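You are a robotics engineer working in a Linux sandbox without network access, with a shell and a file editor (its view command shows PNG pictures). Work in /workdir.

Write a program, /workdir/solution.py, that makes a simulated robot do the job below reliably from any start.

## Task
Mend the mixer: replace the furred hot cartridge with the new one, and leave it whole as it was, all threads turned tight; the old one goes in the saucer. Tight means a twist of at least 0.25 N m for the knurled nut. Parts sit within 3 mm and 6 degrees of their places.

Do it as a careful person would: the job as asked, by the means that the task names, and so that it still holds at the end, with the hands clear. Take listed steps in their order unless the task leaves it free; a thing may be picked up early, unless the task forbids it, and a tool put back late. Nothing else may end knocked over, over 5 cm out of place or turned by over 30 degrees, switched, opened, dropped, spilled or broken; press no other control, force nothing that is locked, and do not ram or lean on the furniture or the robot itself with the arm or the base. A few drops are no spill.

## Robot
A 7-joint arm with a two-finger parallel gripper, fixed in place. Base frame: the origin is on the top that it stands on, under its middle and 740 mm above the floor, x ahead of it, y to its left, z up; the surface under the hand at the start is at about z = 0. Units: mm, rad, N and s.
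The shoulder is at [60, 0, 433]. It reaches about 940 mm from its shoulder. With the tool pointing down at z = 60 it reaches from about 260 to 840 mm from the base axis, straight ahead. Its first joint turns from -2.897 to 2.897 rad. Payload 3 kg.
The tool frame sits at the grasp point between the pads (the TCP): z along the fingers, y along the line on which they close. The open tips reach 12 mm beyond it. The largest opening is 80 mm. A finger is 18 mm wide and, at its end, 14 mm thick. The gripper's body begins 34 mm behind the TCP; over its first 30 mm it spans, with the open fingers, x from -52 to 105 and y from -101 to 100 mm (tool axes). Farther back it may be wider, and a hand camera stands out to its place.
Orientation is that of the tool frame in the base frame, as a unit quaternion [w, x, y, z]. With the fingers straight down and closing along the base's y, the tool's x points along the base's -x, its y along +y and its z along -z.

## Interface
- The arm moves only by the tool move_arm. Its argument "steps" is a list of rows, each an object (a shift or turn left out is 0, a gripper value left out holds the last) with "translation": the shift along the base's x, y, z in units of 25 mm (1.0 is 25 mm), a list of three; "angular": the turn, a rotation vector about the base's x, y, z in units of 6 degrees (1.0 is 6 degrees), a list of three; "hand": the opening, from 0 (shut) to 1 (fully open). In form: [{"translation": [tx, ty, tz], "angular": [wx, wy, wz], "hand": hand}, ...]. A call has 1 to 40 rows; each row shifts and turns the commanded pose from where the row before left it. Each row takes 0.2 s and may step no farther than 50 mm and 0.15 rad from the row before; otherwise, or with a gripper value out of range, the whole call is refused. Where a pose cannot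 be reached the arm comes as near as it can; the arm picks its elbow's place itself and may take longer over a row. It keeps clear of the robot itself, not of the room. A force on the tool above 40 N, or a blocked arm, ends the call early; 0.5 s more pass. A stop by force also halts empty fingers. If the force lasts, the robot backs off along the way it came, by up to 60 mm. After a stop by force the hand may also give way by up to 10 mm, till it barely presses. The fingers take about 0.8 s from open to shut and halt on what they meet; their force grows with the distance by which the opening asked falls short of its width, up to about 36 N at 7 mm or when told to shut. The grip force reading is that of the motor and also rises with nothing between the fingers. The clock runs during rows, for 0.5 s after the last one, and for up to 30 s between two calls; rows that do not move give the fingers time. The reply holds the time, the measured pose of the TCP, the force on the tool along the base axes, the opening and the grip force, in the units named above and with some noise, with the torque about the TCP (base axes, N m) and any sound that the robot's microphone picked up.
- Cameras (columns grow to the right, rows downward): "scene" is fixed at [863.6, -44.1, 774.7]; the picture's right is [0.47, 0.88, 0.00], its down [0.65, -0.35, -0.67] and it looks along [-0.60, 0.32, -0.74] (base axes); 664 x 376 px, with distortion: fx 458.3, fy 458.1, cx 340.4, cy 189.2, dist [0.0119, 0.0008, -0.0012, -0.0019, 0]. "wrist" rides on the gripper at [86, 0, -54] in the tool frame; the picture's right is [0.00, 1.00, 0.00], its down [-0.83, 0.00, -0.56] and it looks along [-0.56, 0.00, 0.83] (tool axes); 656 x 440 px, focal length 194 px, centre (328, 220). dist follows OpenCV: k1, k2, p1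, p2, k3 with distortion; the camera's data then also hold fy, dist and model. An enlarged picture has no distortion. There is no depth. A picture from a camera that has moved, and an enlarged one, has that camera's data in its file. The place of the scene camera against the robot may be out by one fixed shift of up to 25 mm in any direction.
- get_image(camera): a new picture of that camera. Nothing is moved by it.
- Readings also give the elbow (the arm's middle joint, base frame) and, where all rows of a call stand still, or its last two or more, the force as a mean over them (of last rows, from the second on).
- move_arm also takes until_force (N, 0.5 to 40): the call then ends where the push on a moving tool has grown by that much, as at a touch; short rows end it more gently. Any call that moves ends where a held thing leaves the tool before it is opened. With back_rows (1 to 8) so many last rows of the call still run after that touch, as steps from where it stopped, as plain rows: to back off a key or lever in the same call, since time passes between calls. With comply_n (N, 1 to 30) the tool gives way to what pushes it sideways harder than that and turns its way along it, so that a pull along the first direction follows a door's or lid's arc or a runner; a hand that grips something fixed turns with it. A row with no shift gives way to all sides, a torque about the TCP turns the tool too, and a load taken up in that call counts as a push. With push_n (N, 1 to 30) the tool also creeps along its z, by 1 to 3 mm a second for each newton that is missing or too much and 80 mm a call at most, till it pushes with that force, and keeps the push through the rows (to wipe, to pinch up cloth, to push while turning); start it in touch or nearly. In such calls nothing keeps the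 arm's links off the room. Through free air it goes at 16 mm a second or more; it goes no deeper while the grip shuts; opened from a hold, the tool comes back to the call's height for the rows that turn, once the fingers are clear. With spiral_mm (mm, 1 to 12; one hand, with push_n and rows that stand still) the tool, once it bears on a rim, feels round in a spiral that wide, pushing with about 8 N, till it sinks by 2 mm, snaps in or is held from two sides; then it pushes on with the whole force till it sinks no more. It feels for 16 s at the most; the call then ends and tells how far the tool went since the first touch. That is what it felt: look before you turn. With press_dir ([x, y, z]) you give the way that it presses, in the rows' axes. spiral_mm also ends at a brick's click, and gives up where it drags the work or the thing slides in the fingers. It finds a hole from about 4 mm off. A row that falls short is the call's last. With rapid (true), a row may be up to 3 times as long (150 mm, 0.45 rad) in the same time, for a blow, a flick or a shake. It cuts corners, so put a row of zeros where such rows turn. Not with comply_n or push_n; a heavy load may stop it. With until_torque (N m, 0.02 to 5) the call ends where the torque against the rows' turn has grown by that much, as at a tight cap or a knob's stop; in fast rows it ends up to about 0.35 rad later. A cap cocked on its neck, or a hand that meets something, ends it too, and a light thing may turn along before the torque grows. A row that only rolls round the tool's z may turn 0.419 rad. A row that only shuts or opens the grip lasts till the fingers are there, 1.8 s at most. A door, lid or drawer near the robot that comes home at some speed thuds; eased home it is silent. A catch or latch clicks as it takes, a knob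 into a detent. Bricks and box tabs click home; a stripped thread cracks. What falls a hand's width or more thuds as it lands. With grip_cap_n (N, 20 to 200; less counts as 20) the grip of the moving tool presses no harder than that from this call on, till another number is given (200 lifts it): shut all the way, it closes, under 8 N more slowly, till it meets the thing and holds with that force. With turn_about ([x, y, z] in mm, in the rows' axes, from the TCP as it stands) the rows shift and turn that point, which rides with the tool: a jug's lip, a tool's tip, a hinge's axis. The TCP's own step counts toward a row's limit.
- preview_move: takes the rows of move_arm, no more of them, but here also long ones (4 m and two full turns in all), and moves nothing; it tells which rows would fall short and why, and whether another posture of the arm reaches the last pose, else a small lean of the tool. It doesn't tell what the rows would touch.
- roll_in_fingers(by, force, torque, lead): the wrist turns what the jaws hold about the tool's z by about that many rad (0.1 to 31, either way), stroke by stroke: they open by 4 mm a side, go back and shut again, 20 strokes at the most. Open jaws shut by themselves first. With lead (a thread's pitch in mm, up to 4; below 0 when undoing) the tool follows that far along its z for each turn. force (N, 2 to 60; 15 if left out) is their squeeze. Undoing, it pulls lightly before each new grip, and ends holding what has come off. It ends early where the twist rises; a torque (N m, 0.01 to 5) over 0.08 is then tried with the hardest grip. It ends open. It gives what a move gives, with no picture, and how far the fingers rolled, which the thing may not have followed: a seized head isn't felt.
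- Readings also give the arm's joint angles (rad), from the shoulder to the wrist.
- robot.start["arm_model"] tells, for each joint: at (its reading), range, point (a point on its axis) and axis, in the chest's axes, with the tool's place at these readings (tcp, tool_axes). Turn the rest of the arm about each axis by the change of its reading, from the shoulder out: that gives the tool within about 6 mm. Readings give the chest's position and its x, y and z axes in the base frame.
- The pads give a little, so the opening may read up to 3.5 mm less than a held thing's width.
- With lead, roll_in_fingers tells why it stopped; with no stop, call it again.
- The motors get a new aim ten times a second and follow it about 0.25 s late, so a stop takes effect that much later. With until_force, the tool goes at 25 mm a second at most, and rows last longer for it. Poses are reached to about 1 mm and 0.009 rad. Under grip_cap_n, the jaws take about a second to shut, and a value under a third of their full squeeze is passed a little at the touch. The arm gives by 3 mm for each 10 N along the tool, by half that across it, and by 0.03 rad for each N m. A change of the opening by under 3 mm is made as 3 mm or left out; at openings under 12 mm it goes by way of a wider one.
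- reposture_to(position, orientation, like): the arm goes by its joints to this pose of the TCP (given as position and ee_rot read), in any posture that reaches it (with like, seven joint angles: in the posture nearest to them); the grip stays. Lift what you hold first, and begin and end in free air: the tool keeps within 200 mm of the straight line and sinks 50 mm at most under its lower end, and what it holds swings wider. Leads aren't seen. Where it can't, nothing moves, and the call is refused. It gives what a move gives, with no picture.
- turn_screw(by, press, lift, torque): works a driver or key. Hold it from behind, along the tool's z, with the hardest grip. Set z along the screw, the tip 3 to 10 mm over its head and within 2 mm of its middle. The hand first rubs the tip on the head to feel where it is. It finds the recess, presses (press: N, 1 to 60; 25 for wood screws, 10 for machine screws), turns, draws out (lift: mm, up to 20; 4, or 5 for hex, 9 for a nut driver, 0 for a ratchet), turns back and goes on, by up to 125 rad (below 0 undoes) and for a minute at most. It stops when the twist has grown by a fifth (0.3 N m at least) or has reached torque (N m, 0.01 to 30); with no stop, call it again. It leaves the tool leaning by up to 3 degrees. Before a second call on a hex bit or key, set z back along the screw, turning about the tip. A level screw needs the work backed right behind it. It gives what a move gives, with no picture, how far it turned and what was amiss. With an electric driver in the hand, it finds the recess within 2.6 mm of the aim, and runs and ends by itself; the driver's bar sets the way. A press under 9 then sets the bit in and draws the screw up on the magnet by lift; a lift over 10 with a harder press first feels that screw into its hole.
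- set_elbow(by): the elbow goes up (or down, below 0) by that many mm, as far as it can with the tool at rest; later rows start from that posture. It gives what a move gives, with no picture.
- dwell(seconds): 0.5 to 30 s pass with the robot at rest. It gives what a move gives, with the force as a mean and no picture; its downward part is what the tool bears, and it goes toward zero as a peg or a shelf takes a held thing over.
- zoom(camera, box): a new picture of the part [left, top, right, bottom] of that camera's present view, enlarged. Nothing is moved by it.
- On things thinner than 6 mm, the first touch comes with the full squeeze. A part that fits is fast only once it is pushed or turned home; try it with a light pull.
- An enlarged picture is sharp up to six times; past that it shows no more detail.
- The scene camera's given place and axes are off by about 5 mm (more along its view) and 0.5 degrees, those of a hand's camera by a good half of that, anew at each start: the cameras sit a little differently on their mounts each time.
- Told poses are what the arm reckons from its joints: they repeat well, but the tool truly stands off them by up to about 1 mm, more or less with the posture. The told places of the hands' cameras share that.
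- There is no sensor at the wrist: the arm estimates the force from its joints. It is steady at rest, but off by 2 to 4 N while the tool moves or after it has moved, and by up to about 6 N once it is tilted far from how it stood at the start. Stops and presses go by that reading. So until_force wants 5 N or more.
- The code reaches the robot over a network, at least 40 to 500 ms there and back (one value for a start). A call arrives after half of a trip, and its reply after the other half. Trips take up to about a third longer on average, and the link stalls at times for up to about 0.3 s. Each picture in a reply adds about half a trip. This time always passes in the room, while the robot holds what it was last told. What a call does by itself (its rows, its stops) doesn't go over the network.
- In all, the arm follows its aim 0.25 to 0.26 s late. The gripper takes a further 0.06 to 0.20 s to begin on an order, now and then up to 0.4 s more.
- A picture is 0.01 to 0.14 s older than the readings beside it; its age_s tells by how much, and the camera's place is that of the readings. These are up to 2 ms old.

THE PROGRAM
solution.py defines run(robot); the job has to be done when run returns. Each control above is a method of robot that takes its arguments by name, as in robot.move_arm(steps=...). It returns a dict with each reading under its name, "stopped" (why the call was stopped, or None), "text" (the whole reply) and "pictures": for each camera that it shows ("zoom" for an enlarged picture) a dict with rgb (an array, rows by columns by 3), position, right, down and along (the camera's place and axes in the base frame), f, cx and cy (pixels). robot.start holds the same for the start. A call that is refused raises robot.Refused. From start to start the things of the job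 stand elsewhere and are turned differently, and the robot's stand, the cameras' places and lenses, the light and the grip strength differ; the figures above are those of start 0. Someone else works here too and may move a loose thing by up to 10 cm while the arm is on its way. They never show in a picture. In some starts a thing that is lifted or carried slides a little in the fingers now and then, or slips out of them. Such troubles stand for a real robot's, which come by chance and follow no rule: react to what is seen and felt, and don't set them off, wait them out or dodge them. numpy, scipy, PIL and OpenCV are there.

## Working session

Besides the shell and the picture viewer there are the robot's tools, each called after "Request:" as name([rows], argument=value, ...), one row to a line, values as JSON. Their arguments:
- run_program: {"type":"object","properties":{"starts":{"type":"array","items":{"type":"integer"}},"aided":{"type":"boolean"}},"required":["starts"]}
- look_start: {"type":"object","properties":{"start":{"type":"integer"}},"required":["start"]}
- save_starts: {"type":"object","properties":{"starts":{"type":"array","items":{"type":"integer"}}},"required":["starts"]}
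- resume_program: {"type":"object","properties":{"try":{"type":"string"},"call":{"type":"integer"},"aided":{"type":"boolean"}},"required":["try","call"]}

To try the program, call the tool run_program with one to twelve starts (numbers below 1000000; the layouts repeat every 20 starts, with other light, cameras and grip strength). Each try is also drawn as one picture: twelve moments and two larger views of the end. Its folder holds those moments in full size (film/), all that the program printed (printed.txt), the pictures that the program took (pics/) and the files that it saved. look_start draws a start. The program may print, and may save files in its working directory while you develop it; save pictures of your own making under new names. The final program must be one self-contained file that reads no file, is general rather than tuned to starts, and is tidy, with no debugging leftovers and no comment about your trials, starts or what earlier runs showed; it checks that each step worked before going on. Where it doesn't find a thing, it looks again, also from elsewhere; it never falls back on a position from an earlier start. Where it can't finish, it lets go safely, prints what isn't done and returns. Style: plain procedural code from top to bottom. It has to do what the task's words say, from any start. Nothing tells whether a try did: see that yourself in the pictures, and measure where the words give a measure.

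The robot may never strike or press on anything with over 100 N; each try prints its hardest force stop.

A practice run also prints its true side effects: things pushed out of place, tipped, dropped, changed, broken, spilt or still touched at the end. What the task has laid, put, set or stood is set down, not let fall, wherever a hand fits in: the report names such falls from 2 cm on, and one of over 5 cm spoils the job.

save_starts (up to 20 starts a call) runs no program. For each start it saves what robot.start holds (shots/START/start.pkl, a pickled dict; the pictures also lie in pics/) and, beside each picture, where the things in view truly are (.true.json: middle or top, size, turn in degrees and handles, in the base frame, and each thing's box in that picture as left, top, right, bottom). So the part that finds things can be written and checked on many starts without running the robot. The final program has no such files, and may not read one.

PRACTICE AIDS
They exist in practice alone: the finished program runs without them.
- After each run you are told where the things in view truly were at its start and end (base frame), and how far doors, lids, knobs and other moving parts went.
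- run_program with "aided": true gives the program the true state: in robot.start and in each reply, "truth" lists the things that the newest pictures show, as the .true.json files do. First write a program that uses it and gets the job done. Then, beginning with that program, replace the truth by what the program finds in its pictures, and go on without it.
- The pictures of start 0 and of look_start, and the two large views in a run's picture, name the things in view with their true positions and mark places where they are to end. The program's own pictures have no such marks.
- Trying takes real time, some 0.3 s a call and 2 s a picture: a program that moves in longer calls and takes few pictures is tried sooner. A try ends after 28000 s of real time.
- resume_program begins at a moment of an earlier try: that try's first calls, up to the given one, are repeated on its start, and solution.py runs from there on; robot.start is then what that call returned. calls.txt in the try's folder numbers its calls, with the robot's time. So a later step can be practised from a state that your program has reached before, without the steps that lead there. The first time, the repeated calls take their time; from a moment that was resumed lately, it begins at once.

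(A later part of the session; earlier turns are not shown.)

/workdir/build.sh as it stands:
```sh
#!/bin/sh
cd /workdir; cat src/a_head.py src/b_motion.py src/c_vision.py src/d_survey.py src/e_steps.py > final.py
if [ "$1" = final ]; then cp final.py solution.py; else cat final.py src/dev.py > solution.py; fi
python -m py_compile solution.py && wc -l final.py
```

```bash
cd /workdir && cat src/e_steps.py
```

```text
# ---------------------------------------------------------------- handling the parts

def go_over_valve(job, height, opening=None, part=None, roll=0):
    """Bring the tool over the hot valve as it stands now; False if the part left the fingers on the way."""
    for _ in range(4):
        stopped = travel(job, [*job.hot, height], job.mixer_yaw + roll, opening, part)
        if part and not holds(job, part):
            return False
        if not track_mixer(job):
            find_mixer(job, azimuth(job.hot), part)
        elif not stopped and np.linalg.norm(job.hot - job.aim[:2]) < 5:
            move(job, [*job.hot, height], job.mixer_yaw + roll)
            return not part or holds(job, part)
    raise Trouble("the way to the hot valve is blocked")


def held_depth(job, part):
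    """How far the held part's foot is below the TCP: it may have slid in the fingers."""
    axes = job.axes @ np.diag([-1.0, 1.0, -1.0])
    view = look_at(job, job.tcp - (part.grip - part.height / 2) * axes[:, 2], 45)
    depths = part.grip + np.arange(-4, 16, 0.25)
    edges = outline(part, axes, unit(view.eye - job.tcp + (part.grip - part.height / 2) * axes[:, 2]))
    scores = np.max([edge_scores(view, edges, job.tcp - np.outer(depths, axes[:, 2]) + shift @ axes.T, 0.4)
                     for shift in square(0.8, 0.4)], axis=0)
    return depths[np.argmax(scores)] if scores.max() > 0.25 else part.grip


def is_on_valve(job, part):
    """Whether the part is on the hot valve, seen from above it with the fingers open."""
    go_over_valve(job, 170, 80)
    view = look_at(job, np.array([*job.hot, part.seat + part.height / 2]), 45)
    feet = [np.array([*job.hot, part.seat + rise]) for rise in (0, 2.5, 5)]
    return best_match(view, part, feet, [spin(job.mixer_yaw)] * 3, 2) is not None


def unscrew(job):
    """Turn the gripped nut stroke by stroke till a light pull lifts it."""
    low, high = roll_range(job)
    height, turned = job.aim[2], 0
    while turned < 1900:
        stroke = job.mixer_yaw + high - job.yaw
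        height, turned = height + NUT_PITCH * stroke / 360, turned + stroke
        move(job, [*job.hot, height], job.mixer_yaw + high, rest=2)
        if job.undone + turned > 900:
            force, before = job.reply["wrist_force"][2], job.tcp[2]
            move(job, [*job.hot, height + 3.5], rest=3)
            if job.tcp[2] - before > 2 and job.reply["wrist_force"][2] - force > -5:
                job.undone += turned
                return
            move(job, [*job.hot, height])
        regrip_nut(job, height, low)
    raise Trouble("the knurled nut does not come free")


def regrip_nut(job, height, roll):
    set_opening(job, NUT.width + 11)
    move(job, [*job.hot, height], job.mixer_yaw + roll)
    set_opening(job, 0)
    if not holds(job, NUT):
        raise Trouble("the knurled nut is not between the fingers")


def tighten(job):
    """Run the nut down its thread and twist it tight."""
    low, high = roll_range(job)
    height, turned = NUT.seat + NUT.grip + 4, 0
    regrip_nut(job, height, high)
    while turned < 2200:
        height = max(height - NUT_PITCH * (high - low) / 360, NUT.seat + NUT.grip - 0.5)
        stopped = move(job, [*job.hot, height], job.mixer_yaw + low, until_torque=0.35, rest=2)
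        turned += job.mixer_yaw + high - job.yaw
        regrip_nut(job, height, high)
        if (stopped and turned > job.undone - 250) or turned > job.undone + 150:
            twist = 0.38 if turned < job.undone + 400 else 0.3
            reply = note_reply(job, job.robot.roll_in_fingers(by=0.9, force=40, torque=twist, lead=NUT_PITCH))
            aim_here(job)
            if "torque asked" in reply["text"]:
                return
            regrip_nut(job, height, high)
    raise Trouble("the knurled nut does not get tight")


def take_off(job, part, top):
    """Lift a part off the hot valve, whose top is then at the given height; False if it slips out."""
    for _ in range(3):
        go_over_valve(job, job.stack_top + 30, part.width + 20)
        stopped = move(job, [*job.hot, part.seat + part.grip], step=10, until_force=10)
        set_opening(job, 0)
        if not stopped and holds(job, part):
            break
        set_opening(job, part.width + 20)
    else:
        raise Trouble(f"the {part.name} cannot be gripped")
    job.held = part
    if part is NUT:
        unscrew(job)
    stopped = move(job, [*job.hot, job.aim[2] + 6], step=2) or move(job, [*job.hot, top + 16 + part.grip], step=12)
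    if stopped and holds(job, part):
        raise Trouble(f"the {part.name} is stuck")
    job.stack_top = top
    return holds(job, part)


def yaw_for(spot, pitch):
    """The yaw at which a hand that is pitched far leans away from the robot."""
    return azimuth(spot) + 180 * (pitch > 26)


def free_spot(job, part, refused, pitch=0):
    """A place of bare wood near the mixer with room for the hand."""
    spots = np.array([*job.hot, 0.0]) + square(450, 15)
    reaches = np.linalg.norm(spots[:, :2] - SHOULDER, axis=1)
    wood = map_value(job.bench, spots[:, :2])
    space = np.min([beside for beside, _ in solids(job, spots, part)], axis=0)
    usable = (reaches > 350 + 2 * abs(pitch)) & (reaches < 680) & (wood > 45) & (space > 60)
    for other in refused:
        usable &= np.linalg.norm(spots[:, :2] - other[:2], axis=1) > 70
    best = (-np.inf, None)
    for spot, edge, room in zip(spots[usable], wood[usable], space[usable]):
        yaw, grip = yaw_for(spot, pitch), spot + part.waist * UP
        body = arm_points(grip, yaw, pitched(yaw, pitch), 80) if pitch else wrist_points(grip)
        gap = clearance(job, body, part).min()
        score = min(edge, 100) + min(room, 90) + 1.5 * min(gap, 70) - 0.25 * np.linalg.norm(spot[:2] - job.hot) + 0.3 * min(reach(spot), 420)
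        if gap > 15 and score > best[0]:
            best = (score, spot)
    if best[1] is None:
        raise Trouble(f"there is no room for the {part.name}")
    return best[1]


def lower_onto(job, part, end, lean=(0.0, 0.0)):
    """Lower the held part till it rests with the TCP at about this end, and let go; False if it does not."""
    for _ in range(2):
        move(job, end - 6 * UP, lean=lean, step=3, until_force=6)
        if not holds(job, part):
            return False
        if job.tcp[2] < end[2] + 5:
            set_opening(job, part.width + 18)
            job.held = None
            return True
    move(job, job.aim + 20 * UP, lean=lean)
    return False


def park(job, part):
    """Stand the held part on the bench; False if it slips out."""
    refused = []
    while len(refused) < 4:
        spot = free_spot(job, part, refused)
        yaw, _ = best_yaw(job, spot + part.grip * UP, part.width + 22, azimuth(spot))
        stopped = travel(job, spot + (part.grip + 25) * UP, yaw, part=part)
        if holds(job, part) and not stopped and lower_onto(job, part, spot + held_depth(job, part) * UP):
            job.places[part.name] = placed(part, [*job.tcp[:2], 0], spin(yaw))
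            move(job, spot + (part.grip + 40) * UP)
            return True
        if not holds(job, part):
            return False
        refused.append(spot)
    raise Trouble(f"the {part.name} cannot be set down")


def best_release(part, foot, axes):
    """For a part that lies so in the tool's frame: the cost, the pitch and the TCP's height of the best way to let it go."""
    options = []
    for pitch in range(-45, 76, 3):
        tool = tool_axes(0, pitched(0, pitch))
        touch = overhang(part, tool @ axes) - tool[2] @ foot
        fall = max(3 - hand_points(np.zeros(3), tool, 0)[:, 2].min() - touch, 0)
        tilt = np.degrees(np.arccos(np.clip(tool[2] @ axes[:, 2], -1, 1)))
        if fall < 12:
            options.append((tilt + fall * (2.5 if tilt < 45 else 0.5) + 0.1 * abs(pitch), pitch, touch + fall))
    return min(options)


def askew_grips(job, place, opening):
    """Ways to take a part with a pitched hand; those that leave it most nearly upright first."""
    part, axis = place.part, place.axes[:, 2]
    floor = floor_at(job, middle_of(place))
    waist = place.foot + part.waist * axis
    if part is HEAD:
        closings = [place.axes @ spin(turn)[:, 1] for turn in range(0, 360, 45 if 0.3 < abs(axis[2]) < 0.8 else 90)]
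    else:
        closings = [unit(np.cross(axis, np.cross(way, axis))) for way in ring(1, 0, 24) if abs(way @ axis) < 0.6]
    options = []
    for closing in closings:
        for pitch in (0, -13, 13, -26, 26):
            lean = lean_of(Rotation.from_rotvec(pitch * closing, degrees=True).apply(unit(closing * closing[2] - UP)))
            level = tilted(lean).T @ closing
            yaw = azimuth(waist) + 40 + wrap(np.degrees(np.arctan2(-level[0], level[1])) - azimuth(waist) - 40)
            tool = tool_axes(yaw, lean)
            grip = waist - max(2, (waist[2] - floor - 17.5) / tool[2, 2]) * tool[:, 2]
            way = np.array([grip - back * tool[:, 2] for back in range(0, 330, 15)])
            gaps = clearance(job, np.array([arm_points(position, yaw, lean, opening) for position in way]), part).min(axis=1)
            free = lift_needed(job, np.array([arm_points(position, yaw, (0, 0), opening, part) for position in way]), part) == 0
            free &= (way[:, 2] > floor + part.height + 45) & (gaps > 20)
            gaps = np.minimum(gaps, hand_points(grip, tool, opening)[:, 2].min() - floor + 3 + 20 * (abs(closing[2]) < 0.03))
            if abs(yaw - azimuth(waist) - 40) < 148 and np.linalg.norm(lean) < 40 and free.any() and gaps[:np.argmax(free) + 1].min() > 3:
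                cost, *release = best_release(part, tool.T @ (place.foot - grip), tool.T @ place.axes)
                cost += 0.15 * np.linalg.norm(lean) + 0.02 * abs(yaw - azimuth(grip)) - 0.6 * min(gaps[:np.argmax(free) + 1].min(), 20)
                options.append((cost, SimpleNamespace(yaw=yaw, lean=lean, grip=grip, entry=way[np.argmax(free)], release=release)))
    return [way for _, way in sorted(options, key=lambda option: option[0])]


def set_right(job, place):
    """Take a part that lies askew or out of plain reach, and set it down on free bench as nearly upright as can be."""
    part = place.part
    opening = min(2 * part.radius + 22, 80)
    for way in askew_grips(job, place, opening)[:8]:
        tool = tool_axes(way.yaw, way.lean)
        if travel(job, way.entry, way.yaw, opening) or not in_reach(job, between((way.entry, tool), (way.grip, tool), 30)):
            continue
        stopped = move(job, way.entry, lean=way.lean, until_force=15) or move(job, way.grip, lean=way.lean, step=10, until_force=10)
        if not stopped:
            set_opening(job, 0)
        move(job, way.entry, lean=way.lean, step=12)
        move(job, way.entry)
        if stopped or job.reply["opening"] < 4:
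            return
        break
    else:
        raise Trouble(f"the {part.name} is out of the hand's reach")
    job.held, width = part, job.reply["opening"]
    del job.places[part.name]
    pitch, height = way.release
    refused = []
    while len(refused) < 4:
        spot = free_spot(job, part, refused, pitch)
        yaw = yaw_for(spot, pitch)
        lean, above = pitched(yaw, pitch), spot + (height + 45) * UP
        stopped = travel(job, above, yaw, part=part) or move(job, above, lean=lean, until_force=15)
        if job.reply["opening"] < 4:
            job.held, job.places[part.name] = None, placed(part, [*job.tcp[:2], 0], np.eye(3))
            move(job, job.aim)
            return
        if not stopped:
            move(job, spot + (height - 1) * UP, lean=lean, step=3, until_force=6)
        if job.tcp[2] < height + 12:
            foot = job.tcp + job.axes @ tool.T @ (place.foot - way.grip)
            job.held, job.places[part.name] = None, placed(part, foot, job.axes @ tool.T @ place.axes)
            set_opening(job, max(width, 2 * part.radius) + 18)
            move(job, job.aim - 45 * job.axes[:, 2], lean=lean, step=10)
            move(job, job.aim + 70 * UP, lean=lean)
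            move(job, job.aim)
            return
        move(job, above, lean=lean)
        move(job, above)
        refused.append(spot)
    raise Trouble(f"the {part.name} cannot be set down")


def pick(job, part):
    """Grip a loose part from above, wherever and however it lies now."""
    opening = min(part.width + 22, 80)
    for _ in range(10):
        place = job.places[part.name]
        grip = place.foot + part.grip * UP
        yaw, gap = best_yaw(job, grip, opening, yaw_of(place.axes), 90 if part is HEAD else 5, skip=part)
        if place.axes[2, 2] < 0.9 or min(gap, clearance(job, wrist_points(grip), part).min() - 8) < 2:
            search(job, part, middle_of(place))
            set_right(job, job.places[part.name])
            search(job, part, middle_of(job.places[part.name]))
            continue
        stopped = travel(job, grip + HOVER * UP, yaw, opening)
        seen = turned_match(look_at(job, middle_of(place), 50), part, place.foot, 14)
        if not seen:
            search(job, part, place.foot)
            seen = job.places[part.name]
        if part is HEAD:
            yaw += wrap(yaw_of(seen.axes) - yaw, 90)
        if seen.axes[2, 2] < 0.9:
            continue
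        job.places[part.name] = placed(part, seen.foot, spin(yaw))
        grip = seen.foot + part.grip * UP
        if stopped or np.linalg.norm(seen.foot - place.foot) > 6 or travel(job, grip + HOVER * UP, yaw, opening):
            continue
        if not move(job, grip, step=10, until_force=10):
            set_opening(job, 0)
            if holds(job, part):
                del job.places[part.name]
                job.held = part
                return
            set_opening(job, opening)
        move(job, grip + HOVER * UP)
    raise Trouble(f"the {part.name} cannot be picked up")


def find_fallen(job, part):
    """After a slip: True if the part is on the hot valve, else find it on the bench."""
    job.held, fell = None, job.tcp
    job.stack_top = max(job.stack_top, part.seat + part.height)
    note_reply(job, job.robot.dwell(seconds=2))
    if np.linalg.norm(fell[:2] - job.hot) < 30 and is_on_valve(job, part):
        return True
    search(job, part, fell)
    return False


def lay_in_saucer(job):
    """Stand the held old cartridge in the saucer, leaning the hand where that is far; False if it slips out."""
    for _ in range(5):
        saucer = job.places[SAUCER.name].foot
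        outward = np.array([*unit(saucer[:2] - SHOULDER), 0.0])
        spot = saucer - outward * np.clip(reach(saucer) - 750, 0, 24)
        angle = np.clip((reach(spot) - 760) / 4.4, 0, 25)
        lean = outward[:2] * angle
        rest = spot + (SAUCER_FLOOR + OLD.radius * np.sin(np.radians(angle))) * UP
        down = tool_axes(0, lean)[:, 2]
        yaw, _ = best_yaw(job, rest - OLD.grip * down, 27, azimuth(spot), lean=lean, skip=SAUCER)
        above = np.array([*polar(min(reach(spot), 740), azimuth(spot)), 140])
        stopped = travel(job, above, yaw, part=OLD) or move(job, rest - OLD.grip * down + 40 * UP, lean=lean, until_force=10)
        if not holds(job, OLD):
            return False
        depth = held_depth(job, OLD)
        seen = best_match(look(job), SAUCER, [saucer], [np.eye(3)], 24)
        if not seen:
            move(job, above)
            seen = find_saucer(job, saucer)
        job.places[SAUCER.name] = seen
        if not stopped and np.linalg.norm(seen.foot - saucer) < 8 and lower_onto(job, OLD, rest - depth * down, lean):
            move(job, job.aim - 40 * down, lean=lean)
            move(job, above)
            job.places[OLD.name] = placed(OLD, spot + SAUCER_FLOOR * UP, np.eye(3))
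            return True
        if not holds(job, OLD):
            return False
        move(job, above)
    raise Trouble("the old cartridge cannot be put in the saucer")


def find_saucer(job, near):
    for turn in (0, -20, 20):
        facing = azimuth(near) + turn
        travel(job, [*polar(np.clip(reach(near) - 80, 350, 700), facing), 300], facing, part=job.held)
        seen = spot_saucer(look(job))
        if seen:
            return seen
    raise Trouble("the saucer is not to be seen")


def put_on(job, part, entry):
    """Lower the held part onto the hot valve, whose top is at entry, till it is home; False if it slips out."""
    home = part.seat + (5 if part is NUT else 0)
    roll = roll_range(job)[1] if part is NUT else 0
    for _ in range(3):
        if not go_over_valve(job, entry + 16 + part.grip, part=part, roll=roll):
            return False
        depth = held_depth(job, part)
        move(job, [*job.hot, entry + 4 + depth])
        move(job, [*job.hot, home + depth - 7], step=3, until_force=16 if part is BUTTON else 12)
        if holds(job, part) and job.tcp[2] - depth > home + 3:
            follow(job, [], rest=10, push_n=8, spiral_mm=3)
            move(job, [*job.aim[:2], home + depth - 7], step=3, until_force=14)
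        if not holds(job, part):
            return False
        if job.tcp[2] - depth < home + 3:
            return True
        move(job, [*job.aim[:2], entry + 16 + depth], step=8)
    raise Trouble(f"the {part.name} does not go home")


def press_button_home(job):
    """The button's catch snaps as it takes and pops as it lets go."""
    for force in (18, 26):
        catches = [sound for sound in job.sounds if "snap" in sound or "pop" in sound]
        if catches and catches[-1].rfind("snap") > catches[-1].rfind("pop"):
            return
        go_over_valve(job, 165, 0)
        set_opening(job, 0)
        move(job, [*job.hot, 138], step=3, until_force=force)
        move(job, [*job.hot, 165])


def remove(job, part, top):
    """Take a part off the hot valve: the old cartridge goes in the saucer, any other on the bench."""
    put_away = lay_in_saucer if part is OLD else lambda job: park(job, part)
    on_valve = True
    for _ in range(5):
        if not on_valve:
            pick(job, part)
        if (not on_valve or take_off(job, part, top)) and put_away(job):
            return
        on_valve = find_fallen(job, part)
        if not on_valve:
            job.stack_top = top
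            if part is not OLD:
                return
    raise Trouble(f"the {part.name} keeps slipping out")


def refit(job, part):
    """Fetch a part and fit it on the hot valve."""
    entry = job.stack_top
    for _ in range(5):
        pick(job, part)
        if put_on(job, part, entry):
            if part is NUT:
                tighten(job)
            set_opening(job, part.width + 18)
            job.held, job.stack_top = None, max(STEM_TOP, part.seat + part.height)
            move(job, [*job.hot, 170])
            if is_on_valve(job, part):
                return
            search(job, part, job.tcp)
        elif find_fallen(job, part):
            if take_off(job, part, entry) and park(job, part):
                continue
            find_fallen(job, part)
        job.stack_top = entry
    raise Trouble(f"the {part.name} cannot be fitted")


def leave(job):
    """Set down whatever is still held and take the hand away."""
    if job.held and holds(job, job.held):
        if np.linalg.norm(job.tcp[:2] - job.hot) < 10 and job.tcp[2] - job.held.grip < STEM_TOP:
            set_opening(job, job.held.width + 18)
        else:
            move(job, [*job.aim[:2], job.held.grip - 6], step=5, until_force=6)
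            set_opening(job, job.held.width + 18)
    if job.hot is not None and np.linalg.norm(job.tcp[:2] - job.hot) < 10:
        move(job, job.aim, max(job.yaw, job.mixer_yaw))
    move(job, [*job.aim[:2], max(job.aim[2], 300)], until_force=15)


def run(robot):
    job = SimpleNamespace(robot=robot, sounds=[], mount=np.zeros(6), hot=None, label=np.array(MARKS[0][1], float),
                          room=None, places={}, held=None, stack_top=136, undone=0)
    note_reply(job, robot.start)
    aim_here(job)
    job.lens = prepared(robot.start["pictures"]["wrist"], job.mount)
    job.lens.eye, job.lens.axes = job.axes.T @ (job.lens.eye - job.tcp), job.axes.T @ job.lens.axes
    steps = [("find the things", survey, ()),
             ("locate the hot valve", calibrate, ()),
             ("take off the index button", remove, (BUTTON, 124)),
             ("take off the cross head", remove, (HEAD, STEM_TOP)),
             ("take off the shroud", remove, (SHROUD, STEM_TOP)),
             ("unscrew the knurled nut", remove, (NUT, STEM_TOP)),
             ("put the old cartridge in the saucer", remove, (OLD, SOCKET_TOP)),
             ("fit the new cartridge", refit, (NEW,)),
             ("screw the knurled nut tight", refit, (NUT,)),
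             ("fit the shroud", refit, (SHROUD,)),
             ("fit the cross head", refit, (HEAD,)),
             ("fit the index button", refit, (BUTTON,)),
             ("press the index button home", press_button_home, ())]
    try:
        while steps:
            _, action, arguments = steps[0]
            action(job, *arguments)
            print("Done:", steps.pop(0)[0])
    except (Trouble, robot.Refused) as trouble:
        print(f"Stopped: {trouble}. Not done: {'; '.join(step[0] for step in steps)}.")
    leave(job)
```

```bash
cd /workdir && cat src/dev.py; cat tmp/v.py; cat tmp/t7.py; cat tmp/t8.py; cat tmp/exp1.py; cat tmp/lg.sh; cat tmp/dump.py; cat tmp/mont.py
```

```text
# ======== dev only
import pickle, sys
_T = {"index button": "hot index button", "cross head": "cross head", "shroud": "chrome shroud", "knurled nut": "knurled nut",
      "old cartridge": "furred hot cartridge", "new cartridge": "new cartridge", "saucer": "saucer"}
_S = SimpleNamespace(n=0, truth=None, job=None, log=open("log.txt", "w"))
np.set_printoptions(suppress=True, linewidth=200)
def _log(*a):
    j = _S.job
    print(f"{j.reply['time_s']:.0f}" if j else "", *a, file=_S.log, flush=True)
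def _true(part):
    f = [t for t in _S.truth or [] if t["name"] == _T[part.name]]
    j = _S.job
    if j.hot is not None:
        f = [t for t in f if np.linalg.norm(np.subtract(t["centre"][:2], on_mixer(j, [150, 0, 0])[:2])) > 20 or t["centre"][2] < 60]
    return f[0] if f else None
class _Rec:
    def __init__(s, r): s.r, s.start, s.Refused = r, r.start, r.Refused
    def __getattr__(s, name):
        def call(**k):
            r = getattr(s.r, name)(**k); _S.n += 1
            _S.truth = r.get("truth", _S.truth)
            who = [f.f_code.co_name for f in (sys._getframe(i) for i in range(1, 7)) ]
            who = [w for w in who if w not in ("look", "look_at", "follow", "move", "wrapped", "call", "travel", "set_opening", "in_reach", "<genexpr>")][0]
            j = _S.job
            if r.get("pictures"):
                pic = dict(list(r["pictures"].values())[0]); pic["rgb"] = cv2.imencode(".jpg", pic["rgb"], [1, 97, cv2.IMWRITE_JPEG_SAMPLING_FACTOR, cv2.IMWRITE_JPEG_SAMPLING_FACTOR_444])[1]
                pickle.dump(dict(tag=who, pic=pic, tcp=j.tcp, axes=j.axes, mount=j.mount, truth=r.get("truth"), hot=j.hot, yaw=getattr(j, "mixer_yaw", None), label=j.label), open(f"d{_S.n:03d}_{who}.pkl", "wb"))
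            elif name == "preview_move":
                if "would fall short" in r: print(f"    #{_S.n} preview {str(r['would fall short'])[:150]}", file=_S.log, flush=True)
            else:
                ex = [l[:70] for l in r["text"].split("\n") if l.startswith(("heard", "stopped", "fingers rolled")) or "out of reach" in l]
                print(f"    #{_S.n} {r['time_s']:.0f} {who} {name[:4]} p{r['position']} o{r['opening']} F{r['wrist_force']} Tz{r['ft_torque'][2]} q{np.round(r['joint angles'], 1).tolist()} {ex or ''}", file=_S.log, flush=True)
            return r
        return call
def _wrap(name, after):
    f = globals()[name]
    def wrapped(*a, **k):
        if a and hasattr(a[0], "robot"): _S.job = a[0]
        r = f(*a, **k); after(r, *a, **k); return r
    globals()[name] = wrapped
def _mix(job):
    m = [t for t in _S.truth or [] if t["name"] == "spare mixer tap"]
    if not m: return f"hot {np.round(job.hot, 1)} yaw {job.mixer_yaw:.1f}"
    c = [t["centre"][:2] for t in _S.truth if "centre" in t and np.linalg.norm(job.hot - t["centre"][:2]) < 8 and t["centre"][2] < 100]
    return f"hot err {np.round(job.hot - (np.mean(c, 0) if c else m[0]['centre'][:2] + spin(m[0]['yaw'])[:2, :2] @ [-75, -23.7]), 1)} yaw {job.mixer_yaw:.1f}/{m[0]['yaw']}"
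def _pl(part, p):
    t = _true(part)
    return f"{part.name} " + (f"{np.round(p.foot, 1)} yaw {yaw_of(p.axes):.0f} up {p.axes[2, 2]:.1f}" if p else "None") + (f" true {t['centre']} yaw {t['yaw']} tilt {t['tilt']}" if t else "")
def _depth(r, job, part):
    t = _true(part)
    _log("depth", part.name, r - part.grip, f"true {np.round(job.axes.T @ (np.array(t['centre']) - job.tcp) - [0, 0, part.grip - part.height / 2], 1)} tilt {t['tilt']}" if t else "")
_last = {}
_wrap("note_reply", lambda r, *a: None)
_wrap("match", lambda r, v, part, *a: _last.setdefault("m", []).append((round(float(r[1]), 2), round(float(r[2]), 2))))
_wrap("match_label", lambda r, *a: _last.update(l=round(float(r[2]), 2)))
def _bm(r, v, part, *a):
    m = _last.pop("m"); _log("  match", _pl(part, r), max(m, key=lambda x: x[0] + .4 * x[1]))
_wrap("best_match", _bm)
_wrap("track_mixer", lambda r, job, *a: _log("track", r, _last["l"], _mix(job)))
_wrap("fit_mount", lambda r, job, *a: _log("mount", np.round(job.mount, 2), "label", np.round(job.label, 1), _mix(job)))
_wrap("held_depth", _depth)
def _sv(r, job):
    _log("survey", [_pl(p.part, p) for p in job.places.values()]); np.savez_compressed("maps.npz", bench=job.bench.astype(np.int16), room=job.room.astype(np.int16), tray=job.tray.astype(np.int16))
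_wrap("survey", _sv)
_wrap("free_spot", lambda r, job, part, *a: _log("spot", part.name, np.round(r)))
_wrap("search", lambda r, job, part, *a: (_log("SEARCH", _pl(part, job.places[part.name])), print("SEARCH", _pl(part, job.places[part.name]))))
_wrap("unwind", lambda r, job: _log("UNWIND"))
_wrap("unscrew", lambda r, job: _log("undone", job.undone))
_wrap("askew_grips", lambda r, job, place, *a: _log("grips", _pl(place.part, place), len(r), [(round(w.yaw), np.round(w.lean).tolist(), np.round(w.entry).tolist(), np.round(w.release).tolist()) for w in r[:3]]))
_wrap("set_right", lambda r, job, place: (_log("RIGHTED", _pl(place.part, job.places[place.part.name])), print("RIGHTED", place.part.name)))
_ff = find_fallen
def find_fallen(job, part):
    _log("SLIP", part.name, np.round(job.tcp)); print("SLIP", part.name, np.round(job.tcp), "call", _S.n)
    return _ff(job, part)
_print, _run = print, run
def print(*a, **k):
    if a and a[0] == "Done:":
        _log(*a, _S.n); pickle.dump({k: v for k, v in vars(_S.job).items() if k != "robot"}, open(f"job{_S.n:03d}.pkl", "wb"))
    else: _print(*a, **k)
def run(robot):
    _run(_Rec(robot))
import sys,glob,pickle,time
sys.path.insert(0,'/workdir/tmp');from dump import load
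exec(open('/workdir/final.py').read())
np.set_printoptions(suppress=True,linewidth=170)
def draw(view,pts,name,col=(0,255,0),im=None):
    im=view.told['rgb'][...,::-1].copy() if im is None else im
    for u in project(view,pts):cv2.circle(im,tuple(((u-.5)*16).astype(int)),20,col,-1,cv2.LINE_AA,4)
    cv2.imwrite(f'/workdir/tmp/d/{name}.png',im);return im
def tr(d,n):return [t for t in d['truth'] if t['name']==n]
def mixer(d):
    m=tr(d,'spare mixer tap')[0];return SimpleNamespace(mixer_yaw=m['yaw'],hot=np.array(m['centre'][:2])+spin(m['yaw'])[:2,:2]@[-75,-23.7])
exec(open('/workdir/tmp/v.py').read())
z=np.load('/workdir/runs/028_start32/maps.npz')
job=SimpleNamespace(hot=np.array([100,487.]),mixer_yaw=81,room=z['room']*0+500,bench=z['bench'],tray=z['tray'],places={},stack_top=80)
t=time.time()
p=placed(NEW,[-85,336,4],spin(113))
print(clearance(job,wrist_points(p.foot+56*UP)).min())
for w in askew_grips(job,p,46)[:5]:print(round(w.yaw),w.lean.round(),w.grip.round(),w.entry.round(),np.round(w.release))
print(time.time()-t)
for part in (BUTTON,HEAD,SHROUD,NUT,NEW):
  for name,ax in (('down',tilted((180,0))),('lie+',tilted((90,0))),('lie-',tilted((-90,0))),('lie y',tilted((0,-90)))):
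    p=resting(part,np.array([500,0,0.]),ax,0);w=askew_grips(job,p,min(2*part.radius+22,80))
    w=w[0];tool=tool_axes(w.yaw,w.lean);t2=tool_axes(w.yaw,pitched(w.yaw,w.release[0]))
    print(part.name,name,round(w.yaw),w.lean.round(),w.grip.round(),np.round(w.release),'tilt',np.degrees(np.arccos((t2@tool.T@ax)[2,2])).round(),'touch',round(overhang(part,t2@tool.T@ax)-(t2@tool.T@(p.foot-w.grip))[2]))
exec(open('/workdir/tmp/v.py').read())
N={"index button":"hot index button","cross head":"cross head","shroud":"chrome shroud","knurled nut":"knurled nut","old cartridge":"furred hot cartridge","new cartridge":"new cartridge"}
res={}
for f in sorted(glob.glob('/workdir/runs/02[289]_start*/d*_pick.pkl')+glob.glob('/workdir/runs/02[289]_start*/d*_is_on_valve.pkl')):
    d=load(f);v=prepared(d['pic'],d['mount'])
    c=[(np.linalg.norm(np.array(t['centre'][:2])-d['tcp'][:2])-.01*t['centre'][2],t) for t in d['truth'] if t['name'] in N.values() and t['tilt']<3]
    c=[x for x in c if x[0]<8]
    if not c:continue
    t=max(c,key=lambda x:x[1]['centre'][2])[1];part=[p for p in (BUTTON,HEAD,SHROUD,NUT,OLD,NEW) if N[p.name]==t['name']][0]
    on='valve' in f
    foot=np.array([*t['centre'][:2],part.seat if on else (4 if t['centre'][2]-part.height/2>2 else 0)])
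    ft,sc,sh=match(v,part,foot,spin(t['yaw']),2 if on else 14)
    res.setdefault((part.name,on),[]).append((sc,sh,*(d['axes'].T@(ft-foot))[:2]))
for k,r in sorted(res.items()):
    r=np.array(r);print(k,len(r),'score',np.percentile(r[:,0],(0,10,50)).round(2),'share',np.percentile(r[:,1],(0,10)).round(2),'err',np.median(r[:,2:],0).round(1),np.percentile(np.abs(r[:,2:]),90,axis=0).round(1))

def run(robot):
    job = SimpleNamespace(robot=robot, sounds=[], mount=np.zeros(6), hot=None, room=None, places={}, held=None)
    note_reply(job, robot.start); aim_here(job)
    def show(t): print(t, job.reply["position"], np.round(job.reply["joint angles"], 2).tolist(), job.reply["elbow"], job.reply["time_s"], [l[:140] for l in job.reply["text"].splitlines() if "reach" in l or "body" in l or "elbow" in l[1:]])
    def go(r, az, z, yaw, lean=(0,0)):
        move(job, [*polar(r, az), z], yaw, lean); show(("go", r, az, z, yaw))
    def rep(r, az, z, like):
        q = np.roll(Rotation.from_matrix(tool_axes(az)).as_quat(), 1)
        try:
            note_reply(job, robot.reposture_to(position=[*map(float, polar(r, az)), z], orientation=q.tolist(), like=[float(np.radians(min(az, 163))), like[0], float(np.radians(max(az - 163, 0))), like[1], 0.0, like[2], 0.0])); show(("rep", r, az, z)); aim_here(job); return True
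        except robot.Refused as e: print("refused", r, az, z, e)
    if not rep(480, 175, 450, (-0.1, 2.1, 1.1)):
        go(480, 140, 450, 60); go(480, 160, 450, 120); go(480, 175, 450, 175)
        rep(480, 175, 450, (-0.1, 2.1, 1.1))
    rep(170, 175, 750, (-0.7, 1.9, 1.9))
    rep(170, 70, 750, (-0.7, 1.9, 1.9))
    rep(450, 70, 440, (-0.2, 2.3, 1.0))
    go(450, 95, 400, 95)
    go(400, 105, 300, 105)
    go(366, 113, 200, 113)
    go(366, 113, 100, 113)
    go(366, 113, 100, 60)
    go(366, 113, 200, 60)
    go(490, 85, 200, 81)
#!/bin/sh
# lg.sh run : compact log
grep -v "^    #" /workdir/runs/$1/log.txt | grep -v "match index.*123\. \]" | sed -E 's/ +/ /g; s/\. / /g; s/index |cross |knurled | cartridge//g' | cut -c1-${2:-130}
import sys,pickle,cv2,glob,os,numpy as np
# dump.py run pattern... -> tmp/d/<run>_<name>.png
os.makedirs('tmp/d',exist_ok=True)
def load(f):
    d=pickle.load(open(f,'rb'));d['pic']['rgb']=cv2.imdecode(d['pic']['rgb'],1);return d
if __name__=='__main__':
    for f in sys.argv[1:]:
        d=load(f);o='tmp/d/'+f.split('/')[-2][:3]+'_'+os.path.basename(f)[:-4]+'.png'
        cv2.imwrite(o,d['pic']['rgb'][...,::-1]);print(o)
import sys,cv2,numpy as np
# mont.py out cols scale files...
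out=sys.argv[1];cols=int(sys.argv[2]);sc=float(sys.argv[3]);fs=sys.argv[4:]
ims=[cv2.imread(f) for f in fs]
h=max(i.shape[0] for i in ims);w=max(i.shape[1] for i in ims)
L=[]
for i,f in zip(ims,fs):
    a=np.zeros((h,w,3),np.uint8);a[:i.shape[0],:i.shape[1]]=i
    a=cv2.resize(a,None,fx=sc,fy=sc,interpolation=cv2.INTER_AREA if sc<1 else cv2.INTER_CUBIC)
    cv2.putText(a,f.split('/')[-1][:-4],(4,16),0,.5,(0,255,255),1);L.append(a)
while len(L)%cols:L.append(np.zeros_like(L[0]))
cv2.imwrite(out,np.vstack([np.hstack(L[i:i+cols]) for i in range(0,len(L),cols)]))
```

```bash
cd /workdir && ls runs | tail -30; ls runs/029_start29/*.pkl | grep job; ls runs/029_start44/*.pkl | grep job; python tmp/t7.py
```

```text
019_start8
020_start7
021_start7
022_start21
022_start22
022_start23
022_start24
022_start25
022_start26
022_start28
022_start29
023_start24
024_start24
026_start24
027_start24
028_start24
028_start29
028_start30
028_start31
028_start32
028_start33
028_start34
028_start35
028_start36
028_start37
028_start38
028_start39
029_start24
029_start29
029_start44
runs/029_start29/job016.pkl
runs/029_start29/job045.pkl
runs/029_start29/job059.pkl
runs/029_start29/job073.pkl
runs/029_start29/job087.pkl
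runs/029_start29/job163.pkl
runs/029_start29/job180.pkl
runs/029_start29/job206.pkl
runs/029_start29/job291.pkl
runs/029_start29/job312.pkl
runs/029_start29/job333.pkl
runs/029_start29/job354.pkl
runs/029_start44/job019.pkl
runs/029_start44/job048.pkl
runs/029_start44/job062.pkl
runs/029_start44/job076.pkl
runs/029_start44/job090.pkl
runs/029_start44/job166.pkl
-8.97746249581272Traceback (most recent call last):
  File "/workdir/tmp/t7.py", line 7, in <module>
    for w in askew_grips(job,p,46)[:5]:print(round(w.yaw),w.lean.round(),w.grip.round(),w.entry.round(),np.round(w.release))
             ~~~~~~~~~~~^^^^^^^^^^
  File "<string>", line 980, in askew_grips
  File "<string>", line 723, in floor_at
KeyError: 'saucer'
```

```bash
cd /workdir && ./build.sh && python tmp/t7.py; grep -n "#17[0-9]\|#16[5-9]" runs/029_start44/log.txt | cut -c1-200; tmp/lg.sh 029_start29 | grep -i "done\|spot\|survey"
```

```text
1254 final.py
-8.97746249581272
171:    #165 310 lower_onto move p[324.3, 396.5, 21.4] o59.1 F[-0.7, 0.8, 1.0] Tz0.12 q[0.8, 0.8, 0.1, 2.3, -0.5, 0.1, 0.0] 
172:    #166 311 park move p[324.1, 396.3, 61.0] o59.1 F[-2.0, -1.4, -0.9] Tz0.09 q[0.8, 0.7, 0.1, 2.3, -0.5, 0.2, 0.0] 
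174:    #168 316 go_over_valve move p[99.0, 487.5, 152.0] o29.1 F[0.6, 0.6, -0.1] Tz-0.05 q[1.1, 0.4, 0.3, 2.4, -0.4, 0.4, 0.4] 
176:    #170 318 go_over_valve move p[99.1, 487.5, 151.9] o29.1 F[0.7, 0.6, 0.0] Tz-0.05 q[1.1, 0.4, 0.3, 2.4, -0.4, 0.4, 0.4] 
177:    #171 320 take_off move p[99.7, 486.6, 115.9] o29.1 F[0.0, 1.8, 2.1] Tz0.09 q[1.2, 0.5, 0.2, 2.4, -0.4, 0.3, 0.4] 
178:    #172 321 take_off move p[99.7, 486.6, 116.0] o8.1 F[-0.2, 1.9, 2.0] Tz0.08 q[1.2, 0.5, 0.2, 2.4, -0.4, 0.3, 0.4] 
179:    #173 323 take_off move p[99.6, 486.0, 121.6] o8.1 F[0.2, -0.6, -0.9] Tz-0.02 q[1.2, 0.5, 0.3, 2.4, -0.4, 0.3, 0.4] 
180:    #174 325 take_off move p[100.2, 486.7, 150.0] o2.1 F[-0.9, -1.1, -1.5] Tz-0.04 q[1.1, 0.4, 0.3, 2.4, -0.4, 0.4, 0.4] 
182:    #175 328 find_fallen dwel p[100.1, 486.8, 149.8] o0.0 F[-0.8, -1.1, -1.4] Tz-0.03 q[1.1, 0.4, 0.3, 2.4, -0.4, 0.4, 0.4] 
183:    #177 330 go_over_valve move p[99.3, 487.2, 170.6] o79.8 F[-0.2, -0.8, -0.6] Tz-0.01 q[1.1, 0.4, 0.4, 2.4, -0.3, 0.4, 0.3] 
185:    #179 332 go_over_valve move p[99.1, 487.2, 170.4] o79.8 F[-0.2, -0.8, -0.6] Tz-0.01 q[1.1, 0.4, 0.4, 2.4, -0.3, 0.4, 0.3] 
24 survey ['saucer [711.9 297.7 0 ] yaw -0 up 1.0', 'new [146 252.5 4 ] yaw 71 up 1.0 true [144.0, 251.0, 34.0] yaw 5.0 tilt 0']
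24 Done: find the things 16
62 Done: locate the hot valve 45
76 spot button [407 302 0.]
88 Done: take off the button 59
102 spot head [317 347 0.]
113 Done: take off the head 73
128 spot shroud [692 136 0.]
141 Done: take off the shroud 87
292 undone 1120.0
296 spot nut [692 16 0.]
308 Done: unscrew the nut 163
340 Done: put the old in the saucer 180
387 Done: fit the new 206
583 Done: screw the nut tight 291
619 Done: fit the shroud 312
649 Done: fit the head 333
679 Done: fit the button 354
679 Done: press the button home 354Traceback (most recent call last):
  File "/workdir/tmp/t7.py", line 7, in <module>
    for w in askew_grips(job,p,46)[:5]:print(round(w.yaw),w.lean.round(),w.grip.round(),w.entry.round(),np.round(w.release))
             ~~~~~~~~~~~^^^^^^^^^^
  File "<string>", line 980, in askew_grips
  File "<string>", line 723, in floor_at
KeyError: 'saucer'
```

```bash
cd /workdir && sed -i "s/places={},stack_top=80)/places={'saucer':placed(SAUCER,[700,300,0],np.eye(3))},stack_top=80)/" tmp/t7.py && python tmp/t7.py; cat runs/028_start31/printed.txt | head -30; ls runs/028_start31 runs/028_start33 | grep -v "go_over\|calib" | head -120
```

```text
-8.97746249581272
90 [ -0. -13.] [-85. 336.  52.] [-85. 367. 183.] [12. 48.]
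75 [ -3. -13.] [-85. 336.  52.] [-77. 366. 183.] [12. 48.]
60 [ -7. -11.] [-85. 336.  52.] [-71. 360. 169.] [12. 48.]
180 [-13.   0.] [-85. 336.  52.] [-51. 336. 198.] [-12.  48.]
45 [-9. -9.] [-85. 336.  52.] [-63. 358. 183.] [12. 48.]
3.899304151535034
index button down 0 [26. -0.] [494.   0.  18.] [60. 25.] tilt 94.0 touch 17
index button lie+ 0 [26.  0.] [497.  -0.  18.] [51. 18.] tilt 13.0 touch 14
index button lie- 180 [-26.  -0.] [503.   0.  18.] [51. 18.] tilt 13.0 touch 14
index button lie y -90 [  0. -26.] [500.   3.  18.] [51. 18.] tilt 13.0 touch 14
cross head down 0 [26.  0.] [496.   0.  18.] [75. 41.] tilt 79.0 touch 31
cross head lie+ 0 [26.  0.] [496.   0.  29.] [54. 18.] tilt 10.0 touch 18
cross head lie- 180 [-26.  -0.] [504.   0.  29.] [54. 18.] tilt 10.0 touch 18
cross head lie y -90 [  0. -26.] [500.   4.  29.] [54. 18.] tilt 10.0 touch 18
shroud down 0 [26. -0.] [499.   0.  19.] [72. 38.] tilt 82.0 touch 28
shroud lie+ 0 [26.  0.] [499.  -0.  26.] [57. 25.] tilt 7.0 touch 25
shroud lie- 180 [-26.  -0.] [501.   0.  26.] [57. 25.] tilt 7.0 touch 25
shroud lie y -90 [  0. -26.] [500.   1.  26.] [57. 25.] tilt 7.0 touch 25
knurled nut down 0 [26. -0.] [496.   0.  18.] [69. 35.] tilt 85.0 touch 24
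knurled nut lie+ 0 [26.  0.] [499.  -0.  22.] [51. 18.] tilt 13.0 touch 18
knurled nut lie- 180 [-26.  -0.] [501.   0.  22.] [51. 18.] tilt 13.0 touch 18
knurled nut lie y -90 [  0. -26.] [500.   1.  22.] [51. 18.] tilt 13.0 touch 18
new cartridge down 0 [26. -0.] [498.   0.  18.] [60. 25.] tilt 94.0 touch 13
new cartridge lie+ 0 [26.  0.] [481.  -0.  18.] [63. 49.] tilt 1.0 touch 49
new cartridge lie- 180 [-26.  -0.] [519.   0.  18.] [63. 49.] tilt 1.0 touch 49
new cartridge lie y -90 [  0. -26.] [500.  19.  18.] [63. 49.] tilt 1.0 touch 49
SLIP shroud [ 414. -306.   90.] call 304
SEARCH shroud [ 417.1 -357.     0. ] yaw -45 up 1.0 true [418.0, -357.0, 21.0] yaw -46.0 tilt 0
SLIP shroud [ 411. -319.   89.] call 316
SEARCH shroud [ 426.9 -362.4    0. ] yaw -45 up 1.0 true [427.0, -362.0, 21.0] yaw -51.0 tilt 0
SLIP cross head [ 370. -130.   69.] call 348
SEARCH cross head [ 323.6 -209.1    0. ] yaw -54 up 1.0 true [324.0, -210.0, 12.0] yaw -53.0 tilt 180
SEARCH cross head [584.4 -43.3   0. ] yaw -4 up 1.0 true [583.0, -42.0, 12.0] yaw 86.0 tilt 0
Stopped: the cross head cannot be picked up. Not done: fit the cross head; fit the index button; press the index button home.
runs/028_start31:
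calls.txt
d004_overview.pkl
d007_track_mixer.pkl
d010_overview.pkl
d013_overview.pkl
d016_overview.pkl
d019_track_mixer.pkl
d035_track_mixer.pkl
d048_track_mixer.pkl
d056_held_depth.pkl
d062_track_mixer.pkl
d070_held_depth.pkl
d076_track_mixer.pkl
d084_held_depth.pkl
d090_track_mixer.pkl
d166_held_depth.pkl
d172_track_mixer.pkl
d181_held_depth.pkl
d182_lay_in_saucer.pkl
d187_held_depth.pkl
d188_lay_in_saucer.pkl
d195_pick.pkl
d201_track_mixer.pkl
d203_held_depth.pkl
d210_track_mixer.pkl
d212_is_on_valve.pkl
d215_pick.pkl
d221_track_mixer.pkl
d223_held_depth.pkl
d294_track_mixer.pkl
d296_is_on_valve.pkl
d299_pick.pkl
d308_search.pkl
d311_pick.pkl
d320_search.pkl
d323_pick.pkl
d329_track_mixer.pkl
d331_held_depth.pkl
d338_track_mixer.pkl
d340_is_on_valve.pkl
d343_pick.pkl
d352_search.pkl
d355_pick.pkl
d361_track_mixer.pkl
d363_held_depth.pkl
d371_track_mixer.pkl
d373_held_depth.pkl
d382_track_mixer.pkl
d384_is_on_valve.pkl
d387_search.pkl
d390_pick.pkl
d393_pick.pkl
d396_pick.pkl
d399_pick.pkl
d402_pick.pkl
d405_pick.pkl
film
film.png
log.txt
maps.npz
pics
printed.txt
solution.py

runs/028_start33:
calls.txt
d004_overview.pkl
d007_track_mixer.pkl
d010_overview.pkl
d013_overview.pkl
d016_overview.pkl
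d019_track_mixer.pkl
d035_track_mixer.pkl
d048_track_mixer.pkl
d056_held_depth.pkl
d062_track_mixer.pkl
d070_held_depth.pkl
d076_track_mixer.pkl
d084_held_depth.pkl
d090_track_mixer.pkl
d160_held_depth.pkl
d166_track_mixer.pkl
d175_held_depth.pkl
d176_lay_in_saucer.pkl
d181_held_depth.pkl
d182_lay_in_saucer.pkl
d189_pick.pkl
d195_track_mixer.pkl
d197_held_depth.pkl
d206_track_mixer.pkl
d208_is_on_valve.pkl
d211_pick.pkl
d217_track_mixer.pkl
d219_held_depth.pkl
d290_track_mixer.pkl
d292_is_on_valve.pkl
d295_pick.pkl
d304_search.pkl
d307_pick.pkl
d316_search.pkl
d319_pick.pkl
d322_search.pkl
d325_search.pkl
d328_pick.pkl
d331_search.pkl
d334_pick.pkl
d337_search.pkl
d340_pick.pkl
d343_search.pkl
d346_pick.pkl
d349_search.pkl
d352_pick.pkl
d355_search.pkl
film
film.png
log.txt
maps.npz
pics
printed.txt
```

```bash
cd /workdir && python tmp/dump.py runs/028_start33/d304_search.pkl runs/028_start33/d322_search.pkl runs/028_start33/d013_overview.pkl runs/028_start31/d352_search.pkl runs/028_start31/d355_pick.pkl runs/029_start44/d18*_is_on_valve.pkl >/dev/null; python tmp/mont.py tmp/m.png 2 1 tmp/d/028_d304_search.png tmp/d/028_d322_search.png tmp/d/028_d013_overview.png tmp/d/028_d352_search.png tmp/d/028_d355_pick.png tmp/d/029_d18*_is_on_valve.png
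```

```text
(no output)
```

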